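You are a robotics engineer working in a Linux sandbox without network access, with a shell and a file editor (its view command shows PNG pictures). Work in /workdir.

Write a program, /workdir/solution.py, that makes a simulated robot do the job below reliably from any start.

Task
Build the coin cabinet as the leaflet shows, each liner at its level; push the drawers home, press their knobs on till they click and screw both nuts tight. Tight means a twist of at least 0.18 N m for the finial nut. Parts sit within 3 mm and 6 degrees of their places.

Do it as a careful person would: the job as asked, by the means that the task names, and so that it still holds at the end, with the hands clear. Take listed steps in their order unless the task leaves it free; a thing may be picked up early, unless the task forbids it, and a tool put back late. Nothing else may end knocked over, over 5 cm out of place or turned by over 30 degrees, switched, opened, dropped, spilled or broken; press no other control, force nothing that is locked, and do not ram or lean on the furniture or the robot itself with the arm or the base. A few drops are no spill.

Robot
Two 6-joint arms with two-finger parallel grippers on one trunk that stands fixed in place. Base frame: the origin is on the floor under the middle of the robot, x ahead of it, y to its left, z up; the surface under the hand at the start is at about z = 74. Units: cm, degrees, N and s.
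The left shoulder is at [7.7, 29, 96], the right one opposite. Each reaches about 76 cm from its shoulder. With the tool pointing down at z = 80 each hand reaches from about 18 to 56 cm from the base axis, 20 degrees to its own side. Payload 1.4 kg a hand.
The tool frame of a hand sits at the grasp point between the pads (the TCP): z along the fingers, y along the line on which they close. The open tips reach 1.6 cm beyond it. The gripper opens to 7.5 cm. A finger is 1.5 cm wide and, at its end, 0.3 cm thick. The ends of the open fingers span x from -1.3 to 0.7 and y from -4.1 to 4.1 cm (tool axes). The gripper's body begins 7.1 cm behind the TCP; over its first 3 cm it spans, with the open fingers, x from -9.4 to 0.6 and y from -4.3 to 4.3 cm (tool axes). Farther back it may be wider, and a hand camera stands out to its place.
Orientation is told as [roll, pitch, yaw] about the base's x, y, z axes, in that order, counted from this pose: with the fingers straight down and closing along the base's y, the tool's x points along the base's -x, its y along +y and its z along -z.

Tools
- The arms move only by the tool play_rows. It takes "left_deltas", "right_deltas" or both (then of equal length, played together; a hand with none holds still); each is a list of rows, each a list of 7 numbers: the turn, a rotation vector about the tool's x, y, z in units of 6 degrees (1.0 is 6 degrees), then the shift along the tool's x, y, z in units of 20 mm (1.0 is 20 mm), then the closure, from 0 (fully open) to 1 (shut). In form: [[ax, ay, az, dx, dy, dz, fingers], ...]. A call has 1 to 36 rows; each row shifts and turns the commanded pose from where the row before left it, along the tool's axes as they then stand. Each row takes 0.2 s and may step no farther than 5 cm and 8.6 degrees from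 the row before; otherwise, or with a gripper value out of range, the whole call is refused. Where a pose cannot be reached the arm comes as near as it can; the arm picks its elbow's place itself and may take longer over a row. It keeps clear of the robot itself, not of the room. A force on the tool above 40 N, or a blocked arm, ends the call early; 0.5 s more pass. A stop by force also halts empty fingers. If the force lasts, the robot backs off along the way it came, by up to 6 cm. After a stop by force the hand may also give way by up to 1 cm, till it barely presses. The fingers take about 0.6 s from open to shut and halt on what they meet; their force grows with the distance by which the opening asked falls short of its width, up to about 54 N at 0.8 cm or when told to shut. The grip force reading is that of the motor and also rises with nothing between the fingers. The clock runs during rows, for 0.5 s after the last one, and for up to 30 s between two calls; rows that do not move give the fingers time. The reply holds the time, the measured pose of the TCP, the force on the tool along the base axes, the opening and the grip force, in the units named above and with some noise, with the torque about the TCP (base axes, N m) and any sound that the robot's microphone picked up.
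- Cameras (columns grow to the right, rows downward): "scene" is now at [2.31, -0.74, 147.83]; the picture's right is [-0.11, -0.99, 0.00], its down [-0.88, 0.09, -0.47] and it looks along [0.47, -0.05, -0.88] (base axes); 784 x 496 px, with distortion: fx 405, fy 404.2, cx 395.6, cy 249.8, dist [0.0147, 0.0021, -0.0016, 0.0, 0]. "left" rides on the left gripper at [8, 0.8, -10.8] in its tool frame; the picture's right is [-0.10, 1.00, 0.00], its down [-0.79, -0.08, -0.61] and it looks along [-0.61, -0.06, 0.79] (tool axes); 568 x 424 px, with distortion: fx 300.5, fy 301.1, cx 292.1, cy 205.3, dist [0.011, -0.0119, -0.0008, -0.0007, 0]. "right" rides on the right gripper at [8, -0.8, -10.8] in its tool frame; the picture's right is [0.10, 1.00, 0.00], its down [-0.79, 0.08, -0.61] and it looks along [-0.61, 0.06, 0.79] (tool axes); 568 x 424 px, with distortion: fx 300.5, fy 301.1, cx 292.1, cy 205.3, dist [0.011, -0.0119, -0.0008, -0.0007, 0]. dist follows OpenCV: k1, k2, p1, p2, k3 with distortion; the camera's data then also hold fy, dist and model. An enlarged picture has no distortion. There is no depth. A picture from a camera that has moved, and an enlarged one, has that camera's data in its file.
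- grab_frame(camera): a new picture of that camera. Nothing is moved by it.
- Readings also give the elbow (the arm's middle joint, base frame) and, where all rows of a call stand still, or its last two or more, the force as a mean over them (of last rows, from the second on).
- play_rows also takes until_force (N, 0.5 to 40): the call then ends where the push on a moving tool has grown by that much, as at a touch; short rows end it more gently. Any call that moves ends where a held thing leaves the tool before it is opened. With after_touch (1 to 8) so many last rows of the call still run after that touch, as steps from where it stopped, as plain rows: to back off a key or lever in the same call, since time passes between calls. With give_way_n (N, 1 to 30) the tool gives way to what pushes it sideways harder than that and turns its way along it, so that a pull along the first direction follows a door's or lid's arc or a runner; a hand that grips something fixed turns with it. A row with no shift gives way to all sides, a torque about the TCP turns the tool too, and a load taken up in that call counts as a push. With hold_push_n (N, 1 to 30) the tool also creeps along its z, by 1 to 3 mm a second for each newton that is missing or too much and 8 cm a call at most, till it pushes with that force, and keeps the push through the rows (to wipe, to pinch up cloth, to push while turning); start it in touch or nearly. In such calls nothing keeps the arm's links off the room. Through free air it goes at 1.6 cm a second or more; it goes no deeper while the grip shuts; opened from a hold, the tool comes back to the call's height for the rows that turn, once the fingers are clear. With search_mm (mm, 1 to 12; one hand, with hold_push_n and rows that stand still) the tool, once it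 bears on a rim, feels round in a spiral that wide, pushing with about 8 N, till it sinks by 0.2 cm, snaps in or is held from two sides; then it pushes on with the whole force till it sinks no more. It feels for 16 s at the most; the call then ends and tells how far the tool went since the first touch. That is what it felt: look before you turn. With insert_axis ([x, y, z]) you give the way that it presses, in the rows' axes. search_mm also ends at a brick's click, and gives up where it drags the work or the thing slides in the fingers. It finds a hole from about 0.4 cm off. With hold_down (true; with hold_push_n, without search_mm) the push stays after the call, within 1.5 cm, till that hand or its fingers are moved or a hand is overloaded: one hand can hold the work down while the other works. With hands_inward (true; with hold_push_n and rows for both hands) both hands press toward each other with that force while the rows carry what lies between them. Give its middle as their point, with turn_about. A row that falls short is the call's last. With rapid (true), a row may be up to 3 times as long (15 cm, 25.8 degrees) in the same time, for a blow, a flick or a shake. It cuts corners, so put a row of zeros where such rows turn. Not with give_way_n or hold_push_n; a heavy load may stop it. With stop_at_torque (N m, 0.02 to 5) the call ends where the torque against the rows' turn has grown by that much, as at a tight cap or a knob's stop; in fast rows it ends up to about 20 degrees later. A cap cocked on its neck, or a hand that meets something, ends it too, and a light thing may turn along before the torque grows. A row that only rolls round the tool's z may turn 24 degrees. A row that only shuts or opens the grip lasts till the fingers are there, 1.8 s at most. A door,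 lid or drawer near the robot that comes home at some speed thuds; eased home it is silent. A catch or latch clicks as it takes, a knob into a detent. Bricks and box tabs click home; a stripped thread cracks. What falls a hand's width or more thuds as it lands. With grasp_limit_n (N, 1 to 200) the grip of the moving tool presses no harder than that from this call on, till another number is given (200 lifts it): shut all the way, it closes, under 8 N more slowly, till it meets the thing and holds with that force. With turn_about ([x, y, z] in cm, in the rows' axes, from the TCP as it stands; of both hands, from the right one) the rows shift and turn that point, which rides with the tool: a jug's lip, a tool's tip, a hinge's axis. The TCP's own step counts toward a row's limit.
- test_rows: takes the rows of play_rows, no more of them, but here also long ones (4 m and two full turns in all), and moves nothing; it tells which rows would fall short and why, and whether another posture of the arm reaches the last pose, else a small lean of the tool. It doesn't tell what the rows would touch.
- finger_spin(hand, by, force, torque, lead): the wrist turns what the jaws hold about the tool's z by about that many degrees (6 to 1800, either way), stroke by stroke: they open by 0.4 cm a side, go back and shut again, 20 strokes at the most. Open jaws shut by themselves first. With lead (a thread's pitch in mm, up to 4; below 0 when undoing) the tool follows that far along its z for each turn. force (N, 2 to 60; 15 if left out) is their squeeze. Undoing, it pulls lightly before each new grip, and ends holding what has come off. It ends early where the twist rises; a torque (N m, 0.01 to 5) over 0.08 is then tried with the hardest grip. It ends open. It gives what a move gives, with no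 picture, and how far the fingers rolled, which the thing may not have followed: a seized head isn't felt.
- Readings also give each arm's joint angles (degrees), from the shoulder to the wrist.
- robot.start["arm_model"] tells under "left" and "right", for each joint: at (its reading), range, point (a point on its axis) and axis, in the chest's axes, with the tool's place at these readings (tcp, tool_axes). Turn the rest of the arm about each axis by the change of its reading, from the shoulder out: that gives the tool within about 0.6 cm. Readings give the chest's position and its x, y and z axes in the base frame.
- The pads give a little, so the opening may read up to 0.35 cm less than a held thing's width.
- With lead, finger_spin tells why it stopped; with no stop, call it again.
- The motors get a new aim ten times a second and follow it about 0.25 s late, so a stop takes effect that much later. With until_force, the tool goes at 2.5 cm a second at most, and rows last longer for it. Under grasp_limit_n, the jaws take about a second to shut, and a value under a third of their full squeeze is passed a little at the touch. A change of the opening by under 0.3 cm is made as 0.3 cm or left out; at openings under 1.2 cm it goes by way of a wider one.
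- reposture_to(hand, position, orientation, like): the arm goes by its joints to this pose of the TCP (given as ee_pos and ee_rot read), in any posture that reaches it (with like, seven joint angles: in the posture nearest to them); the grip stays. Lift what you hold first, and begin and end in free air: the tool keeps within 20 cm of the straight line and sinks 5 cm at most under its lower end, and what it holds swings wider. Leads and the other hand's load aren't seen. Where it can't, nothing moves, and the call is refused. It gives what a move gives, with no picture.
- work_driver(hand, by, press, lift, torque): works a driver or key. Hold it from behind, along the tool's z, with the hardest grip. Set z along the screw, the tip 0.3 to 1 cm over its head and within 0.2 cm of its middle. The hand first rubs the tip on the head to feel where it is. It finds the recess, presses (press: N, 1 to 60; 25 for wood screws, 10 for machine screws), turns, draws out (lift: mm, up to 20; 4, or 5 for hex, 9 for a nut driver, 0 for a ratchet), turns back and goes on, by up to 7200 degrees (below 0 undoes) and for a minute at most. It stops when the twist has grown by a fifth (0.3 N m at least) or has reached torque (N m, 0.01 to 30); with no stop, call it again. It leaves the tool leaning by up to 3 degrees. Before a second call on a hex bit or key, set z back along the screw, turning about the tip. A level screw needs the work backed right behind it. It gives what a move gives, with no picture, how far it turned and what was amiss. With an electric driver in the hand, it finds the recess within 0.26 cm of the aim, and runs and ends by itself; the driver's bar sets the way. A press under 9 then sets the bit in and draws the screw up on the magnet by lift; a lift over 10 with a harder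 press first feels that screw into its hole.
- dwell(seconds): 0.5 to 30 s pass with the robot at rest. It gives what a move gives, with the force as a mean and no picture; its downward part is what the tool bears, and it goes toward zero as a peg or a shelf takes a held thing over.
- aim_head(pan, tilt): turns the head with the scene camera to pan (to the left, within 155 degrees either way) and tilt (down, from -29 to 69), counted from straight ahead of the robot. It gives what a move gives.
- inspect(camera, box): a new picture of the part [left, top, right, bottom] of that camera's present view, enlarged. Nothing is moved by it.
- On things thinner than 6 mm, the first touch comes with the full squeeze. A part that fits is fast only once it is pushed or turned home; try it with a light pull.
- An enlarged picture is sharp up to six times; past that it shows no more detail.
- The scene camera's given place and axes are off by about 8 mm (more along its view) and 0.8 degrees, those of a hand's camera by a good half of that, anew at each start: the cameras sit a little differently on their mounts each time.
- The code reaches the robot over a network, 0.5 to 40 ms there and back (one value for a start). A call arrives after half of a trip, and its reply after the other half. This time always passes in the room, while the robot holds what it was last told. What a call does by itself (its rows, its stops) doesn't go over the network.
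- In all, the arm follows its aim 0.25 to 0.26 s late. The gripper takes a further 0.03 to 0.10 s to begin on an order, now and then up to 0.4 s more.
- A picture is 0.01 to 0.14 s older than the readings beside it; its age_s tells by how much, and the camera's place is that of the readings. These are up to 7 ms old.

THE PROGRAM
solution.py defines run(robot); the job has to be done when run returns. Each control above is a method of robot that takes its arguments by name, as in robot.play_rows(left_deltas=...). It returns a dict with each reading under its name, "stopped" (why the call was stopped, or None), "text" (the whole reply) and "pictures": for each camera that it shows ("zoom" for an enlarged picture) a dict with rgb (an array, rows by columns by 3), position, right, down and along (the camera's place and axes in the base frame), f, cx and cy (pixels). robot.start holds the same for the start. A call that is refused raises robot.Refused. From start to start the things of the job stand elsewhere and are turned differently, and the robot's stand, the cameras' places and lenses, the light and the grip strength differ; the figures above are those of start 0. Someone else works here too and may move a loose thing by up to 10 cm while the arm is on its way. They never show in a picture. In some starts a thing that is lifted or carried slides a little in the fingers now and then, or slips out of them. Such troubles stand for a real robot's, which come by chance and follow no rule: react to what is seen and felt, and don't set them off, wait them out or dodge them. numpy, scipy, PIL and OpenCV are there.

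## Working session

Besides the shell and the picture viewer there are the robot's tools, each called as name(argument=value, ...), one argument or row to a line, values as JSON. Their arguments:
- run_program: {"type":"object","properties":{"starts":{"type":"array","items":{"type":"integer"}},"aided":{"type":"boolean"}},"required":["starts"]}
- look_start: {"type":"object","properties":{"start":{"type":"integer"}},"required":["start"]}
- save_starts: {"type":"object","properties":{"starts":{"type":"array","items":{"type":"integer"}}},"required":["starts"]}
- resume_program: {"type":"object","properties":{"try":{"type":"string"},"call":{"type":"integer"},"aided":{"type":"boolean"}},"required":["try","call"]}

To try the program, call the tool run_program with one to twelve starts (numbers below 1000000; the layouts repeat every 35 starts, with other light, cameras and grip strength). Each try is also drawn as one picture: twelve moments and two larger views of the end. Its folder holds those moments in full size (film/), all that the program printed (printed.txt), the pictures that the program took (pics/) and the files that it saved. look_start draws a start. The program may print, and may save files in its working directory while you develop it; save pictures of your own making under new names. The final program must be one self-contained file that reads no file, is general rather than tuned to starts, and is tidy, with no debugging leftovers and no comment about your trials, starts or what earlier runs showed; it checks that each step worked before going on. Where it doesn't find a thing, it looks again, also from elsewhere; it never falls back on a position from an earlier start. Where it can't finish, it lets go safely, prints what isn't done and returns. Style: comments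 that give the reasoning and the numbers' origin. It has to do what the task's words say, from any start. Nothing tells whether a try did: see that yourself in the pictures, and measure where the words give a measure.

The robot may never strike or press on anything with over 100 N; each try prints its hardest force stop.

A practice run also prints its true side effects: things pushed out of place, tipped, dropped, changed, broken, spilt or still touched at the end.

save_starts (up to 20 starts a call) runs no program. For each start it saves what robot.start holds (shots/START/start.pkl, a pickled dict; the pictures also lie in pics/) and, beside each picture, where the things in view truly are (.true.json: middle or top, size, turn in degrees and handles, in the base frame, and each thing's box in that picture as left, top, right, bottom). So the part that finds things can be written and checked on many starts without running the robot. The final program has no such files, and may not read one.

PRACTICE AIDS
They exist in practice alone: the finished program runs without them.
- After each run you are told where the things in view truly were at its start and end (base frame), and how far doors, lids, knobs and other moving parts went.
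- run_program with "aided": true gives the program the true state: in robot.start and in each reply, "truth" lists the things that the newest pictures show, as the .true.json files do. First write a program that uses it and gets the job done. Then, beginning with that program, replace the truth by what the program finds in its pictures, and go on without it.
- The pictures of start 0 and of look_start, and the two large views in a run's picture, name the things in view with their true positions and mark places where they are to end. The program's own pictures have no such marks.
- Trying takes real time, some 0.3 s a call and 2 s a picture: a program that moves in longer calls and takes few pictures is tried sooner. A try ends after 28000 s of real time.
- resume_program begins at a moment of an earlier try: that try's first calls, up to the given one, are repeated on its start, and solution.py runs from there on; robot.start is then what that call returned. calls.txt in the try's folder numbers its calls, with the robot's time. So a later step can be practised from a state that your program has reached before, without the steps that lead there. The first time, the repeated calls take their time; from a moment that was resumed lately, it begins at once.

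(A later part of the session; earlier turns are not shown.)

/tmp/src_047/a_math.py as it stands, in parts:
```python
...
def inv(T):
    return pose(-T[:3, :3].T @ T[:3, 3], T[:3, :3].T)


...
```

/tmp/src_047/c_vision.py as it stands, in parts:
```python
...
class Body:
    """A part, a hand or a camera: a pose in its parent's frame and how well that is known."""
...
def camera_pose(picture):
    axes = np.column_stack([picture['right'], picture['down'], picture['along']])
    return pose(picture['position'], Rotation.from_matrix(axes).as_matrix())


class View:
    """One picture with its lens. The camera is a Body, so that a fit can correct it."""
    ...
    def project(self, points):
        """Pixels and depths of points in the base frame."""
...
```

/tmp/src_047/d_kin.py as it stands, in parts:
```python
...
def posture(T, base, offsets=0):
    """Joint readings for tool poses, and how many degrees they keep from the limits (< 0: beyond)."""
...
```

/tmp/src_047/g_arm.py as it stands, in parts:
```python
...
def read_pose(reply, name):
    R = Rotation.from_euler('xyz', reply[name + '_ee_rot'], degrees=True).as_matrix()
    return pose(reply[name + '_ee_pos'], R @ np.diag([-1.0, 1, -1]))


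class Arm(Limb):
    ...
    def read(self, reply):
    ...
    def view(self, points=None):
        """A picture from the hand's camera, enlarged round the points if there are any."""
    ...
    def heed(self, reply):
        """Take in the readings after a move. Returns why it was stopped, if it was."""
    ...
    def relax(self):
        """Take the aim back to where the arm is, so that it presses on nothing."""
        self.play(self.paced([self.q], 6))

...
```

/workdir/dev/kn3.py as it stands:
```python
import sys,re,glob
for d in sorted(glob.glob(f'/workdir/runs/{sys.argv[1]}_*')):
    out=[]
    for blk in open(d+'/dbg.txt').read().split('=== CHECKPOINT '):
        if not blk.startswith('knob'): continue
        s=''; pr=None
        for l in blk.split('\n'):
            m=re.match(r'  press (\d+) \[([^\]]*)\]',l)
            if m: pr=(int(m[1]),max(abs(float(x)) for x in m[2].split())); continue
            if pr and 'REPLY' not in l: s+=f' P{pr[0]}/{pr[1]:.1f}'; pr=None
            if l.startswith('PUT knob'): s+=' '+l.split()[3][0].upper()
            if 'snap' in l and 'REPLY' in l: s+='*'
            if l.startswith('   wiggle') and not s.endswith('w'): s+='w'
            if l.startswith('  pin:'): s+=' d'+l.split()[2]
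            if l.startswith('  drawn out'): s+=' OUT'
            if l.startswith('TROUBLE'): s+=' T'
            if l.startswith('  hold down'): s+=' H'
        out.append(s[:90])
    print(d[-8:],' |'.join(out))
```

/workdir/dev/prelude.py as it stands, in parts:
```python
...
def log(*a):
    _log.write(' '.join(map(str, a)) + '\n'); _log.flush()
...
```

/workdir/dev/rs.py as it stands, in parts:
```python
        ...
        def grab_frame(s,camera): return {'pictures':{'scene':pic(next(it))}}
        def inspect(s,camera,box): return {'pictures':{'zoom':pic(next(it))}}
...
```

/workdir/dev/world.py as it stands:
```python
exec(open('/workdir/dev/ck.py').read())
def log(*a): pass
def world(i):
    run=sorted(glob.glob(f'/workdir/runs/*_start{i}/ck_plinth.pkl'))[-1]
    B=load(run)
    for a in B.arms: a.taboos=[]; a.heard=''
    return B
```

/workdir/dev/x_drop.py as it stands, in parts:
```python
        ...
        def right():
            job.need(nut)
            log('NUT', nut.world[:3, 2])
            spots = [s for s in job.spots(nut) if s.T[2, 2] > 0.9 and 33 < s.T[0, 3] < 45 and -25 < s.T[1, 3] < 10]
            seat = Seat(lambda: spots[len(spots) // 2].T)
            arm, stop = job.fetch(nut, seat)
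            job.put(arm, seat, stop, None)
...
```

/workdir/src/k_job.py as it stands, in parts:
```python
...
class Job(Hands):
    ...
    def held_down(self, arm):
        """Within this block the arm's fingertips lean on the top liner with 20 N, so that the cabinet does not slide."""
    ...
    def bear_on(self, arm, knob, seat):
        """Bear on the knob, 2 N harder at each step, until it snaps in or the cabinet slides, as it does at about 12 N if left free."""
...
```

```bash
cd /workdir; sed -n 15,45p dev/prelude.py; sed -n 1055,1068p runs/047_start35/calls.txt | cut -c1-200
```

```text
def snap(views, seen, things):
    _snaps[0] += 1
    if SNAPS:
        os.makedirs('s', exist_ok=True)
        ims = [_draw(v, seen, things) for v in views]; h = max(i.shape[0] for i in ims)
        cv2.imwrite('s/%03d.jpg' % _snaps[0], np.hstack([np.pad(i, ((0, h - i.shape[0]), (0, 0), (0, 0))) for i in ims]), [1, 88])
    return '#%d c%d' % (_snaps[0], _R.calls)
class Counted:
    def __init__(s, robot): s.r = robot; s.calls = 0; s.start = robot.start; s.Refused = robot.Refused; s.last = None
    def __getattr__(s, name):
        f = getattr(s.r, name)
        def call(**k):
            out = f(**k); s.calls += 1
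            if name not in ('grab_frame', 'inspect'):
                s.last = out
                extra = {n: v for n, v in out.items() if n not in s.start and not n.endswith('mean force') and n not in ('truth',) and 'joints allow' not in n and n != 'stops so far'}
                if out['stopped'] or extra: log('      REPLY', name, out['stopped'], extra)
            return out
        return call
class _P(pickle.Pickler):
    def persistent_id(s, o):
        if isinstance(o, Counted): return 'robot'
        for k, v in SHAPES.items():
            if o is v: return 'shape ' + k
        if isinstance(o, Body) or isinstance(o, Shape) or isinstance(o, Limb) or isinstance(o, View) or isinstance(o, Bench): pass
    def reducer_override(s, o):
        if isinstance(o, type) and globals().get(o.__name__) is o and o.__module__ == __name__: return _cls, (o.__name__,)
        if isinstance(o, View): return _view, (cv2.imencode('.jpg', o.rgb, [1, 97])[1], cv2.imencode('.png', o.usable)[1]), {k: v for k, v in o.__dict__.items() if k not in ('rgb', 'tone', 'usable')}
        return NotImplemented
import types
_m = types.ModuleType('_devmod'); sys.modules['_devmod'] = _m
1055 1424.6 s play_rows
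1056 1425.4 s play_rows
1057 1426.1 s play_rows
1058 1426.8 s play_rows
1059 1427.6 s play_rows
1060 1427.6 s grab_frame
1061 1427.7 s inspect
1062 1427.7 s grab_frame
1063 1427.8 s inspect
1064 1427.8 s inspect
1065 1436.0 s play_rows
1066 1436.9 s play_rows
1067 1437.9 s play_rows
1068 1440.0 s play_rows
```

```bash
cd /workdir; grep -n "robot\.\|\.heard\|robot," src/*.py | cut -c1-190; sed -n 58,90p dev/prelude.py
```

```text
src/d_kin.py:2:# The arm's geometry, reduced from robot.start["arm_model"]. Joint vectors here are
src/g_arm.py:34:    def __init__(self, robot, name, side):
src/g_arm.py:36:        self.robot, self.name, self.closure = robot, name, 0.0
src/g_arm.py:37:        self.held, self.grip, self.heard = None, None, ''
src/g_arm.py:39:        self.q = self.aim = posture(read_pose(robot.start, name), self.base)[0]
src/g_arm.py:40:        self.read(robot.start)
src/g_arm.py:42:        picture = robot.start['pictures'][name]
src/g_arm.py:43:        self.camera = Body(name + ' camera', None, inv(read_pose(robot.start, name)) @ camera_pose(picture),
src/g_arm.py:77:            view = self.wide = View(self.robot.grab_frame(camera=self.name)['pictures'][self.name], self.camera)
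src/g_arm.py:79:            view = enlarged(self.robot, self.name, self.wide, points)
src/g_arm.py:103:        self.heard += str(reply.get('heard', ''))
src/g_arm.py:114:            stopped, done = self.heed(self.robot.play_rows(**{self.name + '_deltas': self.rows(aims[:36])}, **options)), 36
src/g_arm.py:125:        stopped = self.heed(self.robot.play_rows(**{self.name + '_deltas': self.rows(way[1:])}, stop_at_torque=torque))
src/g_arm.py:209:def enlarged(robot, name, view, points):
src/g_arm.py:217:    return View(robot.inspect(camera=name, box=box)['pictures']['zoom'], view.camera)
src/h_bench.py:44:        self.arms = self.left, self.right = Arm(robot, 'left', 1), Arm(robot, 'right', -1)
src/h_bench.py:46:        self.head, self.wide, self.order = Body('head camera', T=camera_pose(robot.start['pictures']['scene'])), None, None
src/h_bench.py:79:            view = self.wide = View(self.robot.grab_frame(camera='scene')['pictures']['scene'], self.head)
src/h_bench.py:81:            view = enlarged(self.robot, 'scene', self.wide, points)
src/h_bench.py:89:        before = camera_pose(self.robot.grab_frame(camera='scene')['pictures']['scene'])
src/h_bench.py:90:        self.robot.aim_head(pan=pan, tilt=tilt)
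src/h_bench.py:91:        after = camera_pose(self.robot.grab_frame(camera='scene')['pictures']['scene'])
src/j_hands.py:71:        return any('snap' in arm.heard for arm in self.arms)
src/j_hands.py:182:            if stopped := self.left.heed(self.robot.play_rows(**rows)):
src/k_job.py:298:            log('  press', 2 * i + 2, (arm.tool.T - start)[:3, 3] @ seat.where()[:3, :3], arm.force, arm.heard)  #DBG
src/k_job.py:494:            arm.taboos, arm.heard = [], ''
def checkpoint(job, name):
    keep = job.grips, getattr(job, 'views', None); job.grips = job.views = None
    _P(open('ck_%s.pkl' % name.replace(' ', '_'), 'wb')).dump((job, _R.calls))
    job.grips, job.views = keep
    log('=== CHECKPOINT', name, 'call', _R.calls, 'real %.0f' % (time.time() - _t0), 't', _R.last and _R.last['t'])
def dev_job(robot):
    global _R
    _R = Counted(robot)
    if not RESUME: return Job(_R), None
    job, _R.calls = _U(open(RESUME, 'rb')).load(); job.grips = grip_table()
    job.fixtures['wall'].shape = slab(both(70), (-60, -34.5), (0, 100))
    for a in job.arms:
        a.heard = ''; a.taboos = []; a.shyness = getattr(a, 'shyness', 0.0)
    job.fixtures['plate'].shape = slab(*PLATE); job.false_leads = getattr(job, 'false_leads', [])
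    if not hasattr(job, 'homes'):
        job.note_trays()
        for h, t in zip(job.holders, job.trays.values()): h.T, h.parent = np.eye(4), t
    return job, RESTEP or os.path.basename(RESUME)[3:-4].replace('_', ' ')
```

```bash
cd /workdir; dev/pa <<'E'
@@ g_
<<<<
def finger_outline():
====
class Link:
    """The robot's controls, with a record of the sounds in all replies, since a click may come while a picture is taken."""

    def __init__(self, robot):
        self.robot, self.heard = robot, ''

    def call(self, control, **arguments):
        reply = getattr(self.robot, control)(**arguments)
        self.heard += str(reply.get('heard', ''))
        return reply

    def picture(self, camera):
        return self.call('grab_frame', camera=camera)['pictures'][camera]

    def enlarged(self, camera, view, points):
        """A new view of that part of the camera's view in which the points lie."""
        pixels = np.clip(view.project(np.asarray(points))[0], 0, view.size)
        middle, span = (pixels.max(0) + pixels.min(0)) / 2, np.ptp(pixels, axis=0)
        # Enlarging stays sharp up to six times.
        half = view.size * np.clip((span / view.size).max() + 0.02, 1 / 6, 1) / 2
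        middle = np.clip(middle, half, view.size - half)
        box = [int(c) for c in (*(middle - half), *(middle + half))]
        return View(self.call('inspect', camera=camera, box=box)['pictures']['zoom'], view.camera)


def finger_outline():
>>>>
<<<<
    def __init__(self, robot, name, side):
…
        self.camera = Body(name + ' camera', None, inv(read_pose(robot.start, name)) @ camera_pose(picture),
====
    def __init__(self, link, start, name, side):
        super().__init__(side)
        self.link, self.name, self.closure = link, name, 0.0
        self.held, self.grip = None, None
        self.tool = Body(name + ' hand')
        self.q = self.aim = posture(read_pose(start, name), self.base)[0]
        self.read(start)
        # The camera's true place on the hand shows in where it sees the fingers.
        picture = start['pictures'][name]
        self.camera = Body(name + ' camera', None, inv(read_pose(start, name)) @ camera_pose(picture),
>>>>
<<<<
View(self.robot.grab_frame(camera=self.name)['pictures'][self.name], self.camera)
====
View(self.link.picture(self.name), self.camera)
>>>>
<<<<
enlarged(self.robot, self.name, self.wide, points)
====
self.link.enlarged(self.name, self.wide, points)
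>>>>
<<<<
        self.heard += str(reply.get('heard', ''))
        # A row that is out
====
        # A row that is out
>>>>
<<<<
            stopped, done = self.heed(self.robot.play_rows(**{self.name + '_deltas': self.rows(aims[:36])}, **options)), 36
====
            rows = {self.name + '_deltas': self.rows(aims[:36])}
            stopped, done = self.heed(self.link.call('play_rows', **rows, **options)), 36
>>>>
<<<<
self.robot.play_rows(**{self.name + '_deltas': self.rows(way[1:])}, stop_at_torque=torque))
====
self.link.call('play_rows', **{self.name + '_deltas': self.rows(way[1:])}, stop_at_torque=torque))
>>>>
<<<<


def enlarged(robot, name, view, points):
…
    return View(robot.inspect(camera=name, box=box)['pictures']['zoom'], view.camera)
====
>>>>
@@ h_
<<<<
        self.robot = robot
        self.arms = self.left, self.right = Arm(robot, 'left', 1), Arm(robot, 'right', -1)
====
        self.link = Link(robot)
        self.arms = self.left, self.right = Arm(self.link, robot.start, 'left', 1), Arm(self.link, robot.start, 'right', -1)
>>>>
<<<<
View(self.robot.grab_frame(camera='scene')['pictures']['scene'], self.head)
====
View(self.link.picture('scene'), self.head)
>>>>
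<<<<
enlarged(self.robot, 'scene', self.wide, points)
====
self.link.enlarged('scene', self.wide, points)
>>>>
<<<<
        before = camera_pose(self.robot.grab_frame(camera='scene')['pictures']['scene'])
…
        self.head.T = after @ inv(before) @ self.head.T
====
        before = camera_pose(self.link.picture('scene'))
        self.link.call('aim_head', pan=pan, tilt=tilt)
        self.head.T = camera_pose(self.link.picture('scene')) @ inv(before) @ self.head.T
>>>>
@@ j_
<<<<
        return any('snap' in arm.heard for arm in self.arms)
====
        return 'snap' in self.link.heard
>>>>
<<<<
self.robot.play_rows(**rows)
====
self.link.call('play_rows', **rows)
>>>>
@@ k_
<<<<
arm.force, arm.heard)
====
arm.force, self.link.heard)
>>>>
<<<<
        for arm in self.arms:
            arm.taboos, arm.heard = [], ''
====
        self.link.heard, self.left.taboos, self.right.taboos = '', [], []
>>>>
@@ dev/prelude.py
<<<<
            return out
        return call
====
            elif 'heard' in out or 'snap' in str(out.get('text')): log('      REPLY', name, out.get('heard'), 'in text' * ('snap' in str(out.get('text'))))
            return out
        return call
>>>>
<<<<
    for a in job.arms:
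        a.heard = '';
====
    job.link = Link(_R)
    for a in job.arms:
        a.link = job.link;
>>>>
E
tail -8 src/g_arm.py; grep -n "robot" dev/rs.py dev/world.py | head
cat > /tmp/x.py <<'E'

def _press(self, arm, knob, seat):
    arm.relax()
    with self.held_down(arm.other):
        self.bear_on(arm, knob, seat)
Job.press = _press
E
RESUME=runs/047_start35/ck_knob_2.pkl STOP='top' EXTRA=/tmp/x.py dev/mk.sh
```

```text
    def open_to(self, opening, **options):
        self.closure = float(np.clip(1 - opening / FULL_OPENING, 0, 1))
        self.play([self.aim], **options)


def at_many(T, point):
    return T[:, :3, :3] @ point + T[:, :3, 3]
dev/rs.py:11:    J.robot=R(); J.head.T=camera_pose(pic(P[k]))
```

resume_program(
  try="047_start35",
  call=1018,
)

```text
start 35: the program ran to its end; ended at 1758 s after 277 calls; force stops 0; side effects: none; picture: runs/049_start35/film.png
truly, at the start (base frame, cm): cabinet plinth middle [51.1, -2.7, 82.0], turned -92.0 degrees; cabinet side middle [52.9, 35.8, 80.8], turned 179.0 degrees; cabinet side middle [52.6, 17.8, 80.8], turned 179.0 degrees; cabinet back middle [58.2, 26.8, 80.5], turned -91.0 degrees; coin drawer middle [31.9, 34.6, 75.9], turned -91.0 degrees; dime liner middle [42.1, -19.7, 75.7], turned -90.0 degrees; coin drawer middle [31.7, 19.6, 75.9], turned -91.0 degrees; cent liner middle [28.6, -13.6, 75.7], turned -116.0 degrees; coin drawer middle [44.3, 34.5, 75.9], turned -91.0 degrees; nickel liner middle [42.1, -32.7, 75.7], turned -90.0 degrees; coin drawer middle [44.1, 19.5, 75.9], turned -91.0 degrees; quarter liner middle [31.3, -32.7, 75.7], turned -90.0 degrees; cabinet top middle [54.3, -22.3, 76.8], turned -90.0 degrees; name board middle [58.7, -39.0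, 76.8], turned -90.0 degrees; drawer knob middle [30.6, -45.1, 75.7], turned -134.0 degrees; drawer knob middle [34.7, -42.7, 76.1], turned -90.0 degrees
truly, at the end (base frame, cm): cabinet plinth middle [43.8, -1.2, 82.0], turned -97.0 degrees; cabinet side middle [44.7, 5.0, 81.4], turned -97.0 degrees; cabinet side middle [43.0, -7.4, 81.4], turned 83.0 degrees; cabinet back middle [48.6, -1.8, 81.5], turned -98.0 degrees; coin drawer middle [43.2, -1.0, 79.9], turned -97.0 degrees; dime liner middle [43.3, -1.1, 77.1], turned -97.0 degrees; coin drawer middle [43.2, -1.1, 76.9], turned -97.0 degrees; cent liner middle [43.4, -1.0, 80.1], turned 82.0 degrees; coin drawer middle [43.2, -1.1, 85.5], turned -97.0 degrees; nickel liner middle [43.3, -1.1, 82.9], turned 82.0 degrees; coin drawer middle [43.2, -1.1, 82.7], turned -98.0 degrees; quarter liner middle [43.4, -1.0, 85.7], turned 82.0 degrees; cabinet top middle [54.3, -22.3, 76.8], turned -90.0 degrees; name board middle [58.7, -39.0, 76.8], turned -90.0 degrees; drawer knob middle [37.9, -0.4, 85.6], turned -98.0 degrees; drawer knob middle [37.9, -0.4, 77.0], turned -97.0 degrees
```

```bash
cd /workdir; python3 dev/kn3.py 049; grep "GRIP\|hold down\|held down\|press\|REPLY\|TROUBLE\|CHECK\|pin:\|placed" runs/049_start35/dbg.txt | cut -c1-150; sed -n 5,14p dev/rs.py
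```

```text
_start35  R d0.09 H* P8/0.3 | R L d0.09 H* P8/0.2 | R Lw d0.13* H
=== CHECKPOINT knob 2 call 1018 real 1 t None
  pin: depth 0.09 astray 0.06 drawer out -0.06
GRIP left -0.4252370069809785 [ 1.85  0.09 13.29] z [ 0.43 -0.25 -0.87] x [-0.75  0.43 -0.5 ]
  hold down [-0.09  0.14 -0.89  0.01  0.01  0.01] [-1.5  1.6 19.2]
  press 2 [ 0.01 -0.03 -0.03] [-0.8  1.4  3. ] 
  press 4 [ 0.06 -0.   -0.05] [-1.9 -0.4  1.7] 
  press 6 [ 0.04 -0.03 -0.11] [-4.3 -0.1  2.7] 
      REPLY play_rows None {'heard': 'snap'}
  press 8 [ 0.08 -0.08 -0.27] [-5.8  1.   2.6] snap
  held down [-0.03  0.09 -0.86  0.01  0.    0.01] [-1.1  1.3 17.8]
 placed knob 4 True off 0.10 [ 0.   -0.09  0.03  0.07 -0.32 -0.57]
=== CHECKPOINT knob 3 call 1086 real 134 t 1463.5
 placed knob 1 True off 0.29 [-0.28 -0.02  0.05  0.06  0.42 -0.06]
  pin: depth 0.09 astray 0.05 drawer out -0.03
GRIP right -0.42837796399696904 [ 2.   -0.18 13.29] z [ 0.    0.5  -0.87] x [-0.   -0.87 -0.5 ]
  hold down [-0.2  -0.26 -0.98 -0.01  0.01 -0.  ] [ 0.  -1.2 19.1]
  press 2 [ 0.04  0.02 -0.05] [-4.6  4.  -1. ] 
  press 4 [ 0.02  0.01 -0.11] [-5.1 -0.7  3.2] 
  press 6 [ 0.02  0.04 -0.15] [-4.7 -2.3  3.5] 
      REPLY play_rows None {'heard': 'snap'}
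  press 8 [ 0.11  0.05 -0.22] [-4.5 -1.8  0.2] snap
  held down [-0.2  -0.21 -0.99 -0.01  0.01  0.  ] [-1.3 -1.3 17.5]
 placed knob 1 True off 0.07 [-0.01  0.04  0.05 -0.08 -0.7   0.01]
=== CHECKPOINT knob 4 call 1195 real 281 t 1617.9
 placed knob 2 True off 0.38 [-0.21  0.09  0.3   0.28  0.36  0.2 ]
  pin: depth 0.13 astray 0.08 drawer out -0.09
      REPLY play_rows None {'heard': 'snap'}
GRIP right -0.3809619102997303 [ 2.   -0.62 13.18] z [ 0.    0.71 -0.71] x [-0.   -0.71 -0.71]
  hold down [-0.21 -0.3  -1.08 -0.02  0.01 -0.01] [-3.  -3.2 18.3]
  held down [-0.21 -0.29 -1.08 -0.01  0.01 -0.01] [-3.8 -3.  17.5]
 placed knob 2 True off 0.10 [-0.   -0.07  0.05  0.12 -0.75  0.06]
=== CHECKPOINT top call 1295 real 419 t 1758.2
def replay(run):
    J=load(f'runs/{run}/ck_survey.pkl'); P=[p for p in pics(run) if 'scene' in p or 'zoom' in p]
    k=next(i for i,p in enumerate(P) if 'zoom' in p)-1; it=iter(P[k:])
    class R:
        def grab_frame(s,camera): return {'pictures':{'scene':pic(next(it))}}
        def inspect(s,camera,box): return {'pictures':{'zoom':pic(next(it))}}
    J.robot=R(); J.head.T=camera_pose(pic(P[k]))
    for a in J.arms: a.q=a.aim=PARK*(a.side,1,1,1,1,1); a.tool.T=a.forward(a.q)[1]
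    J.read_leaflet=lambda o:None
    J.ov=J.overview(); J.survey(J.ov); return J
```

```bash
cd /workdir; ls; ls dev src runs 2>/dev/null | head -150; wc -l src/*
```

```text
dev
mm.py
mont.py
pics
runs
shots
solution.py
src
start0
v
dev:
G.json
b1.py
b2.py
b3.py
b4.py
b5.py
b6.py
ck.py
d.sh
dry.sh
e0.py
e1.py
e2.py
e3.py
e4.py
e5.py
e6.py
ed.py
ex.py
f1.py
final.sh
final_run.py
g1.py
g2.py
g3.py
geo.py
k1.py
k2.py
k3.py
kn.py
kn2.py
kn3.py
l
l1.py
l2.py
lib.py
mk.sh
p1.py
p2.py
pa
pb.py
pb2.py
pb3.py
pb4.py
prelude.py
rs.py
s1.py
sh.py
st1.py
sum.sh
t1.py
t10.py
t11.py
t12.py
t13.py
t14.py
t15.py
t16.py
t17.py
t18.py
t19.py
t2.py
t20.py
t3.py
t4.py
t5.py
t6.py
t7.py
t8.py
t9.py
world.py
x1.py
x2.py
x3.py
x4.py
x_drop.py

runs:
002_start1
004_start0
005_start0
006_start0
007_start0
007_start1
007_start10
007_start11
007_start2
007_start3
007_start4
007_start5
007_start6
007_start7
007_start8
007_start9
008_start0
009_start0
010_start0
011_start15
011_start5
012_start5
013_start5
014_start0
015_start0
016_start0
017_start0
018_start0
019_start0
020_start0
021_start1
022_start1
023_start1
024_start0
024_start1
025_start0
025_start1
026_start0
027_start0
028_start0
029_start0
030_start0
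031_start0
032_start0
033_start0
034_start0
035_start0
036_start0
037_start0
038_start0
039_start0
040_start1
040_start2
040_start3
040_start4
040_start5
040_start6
041_start0
042_start1
042_start10
042_start2
042_start3
042_start4
042_start5
042_start6
042_start7
042_start8
042_start9
043_start11
043_start12
043_start13
    13 src/0_head.py
    99 src/a_math.py
   223 src/b_parts.py
   299 src/c_vision.py
    64 src/d_kin.py
   184 src/e_find.py
   199 src/f_plan.py
   231 src/g_arm.py
   393 src/h_bench.py
   250 src/i_grips.py
   575 src/j_hands.py
   515 src/k_job.py
    21 src/y_run.py
  3066 total
```

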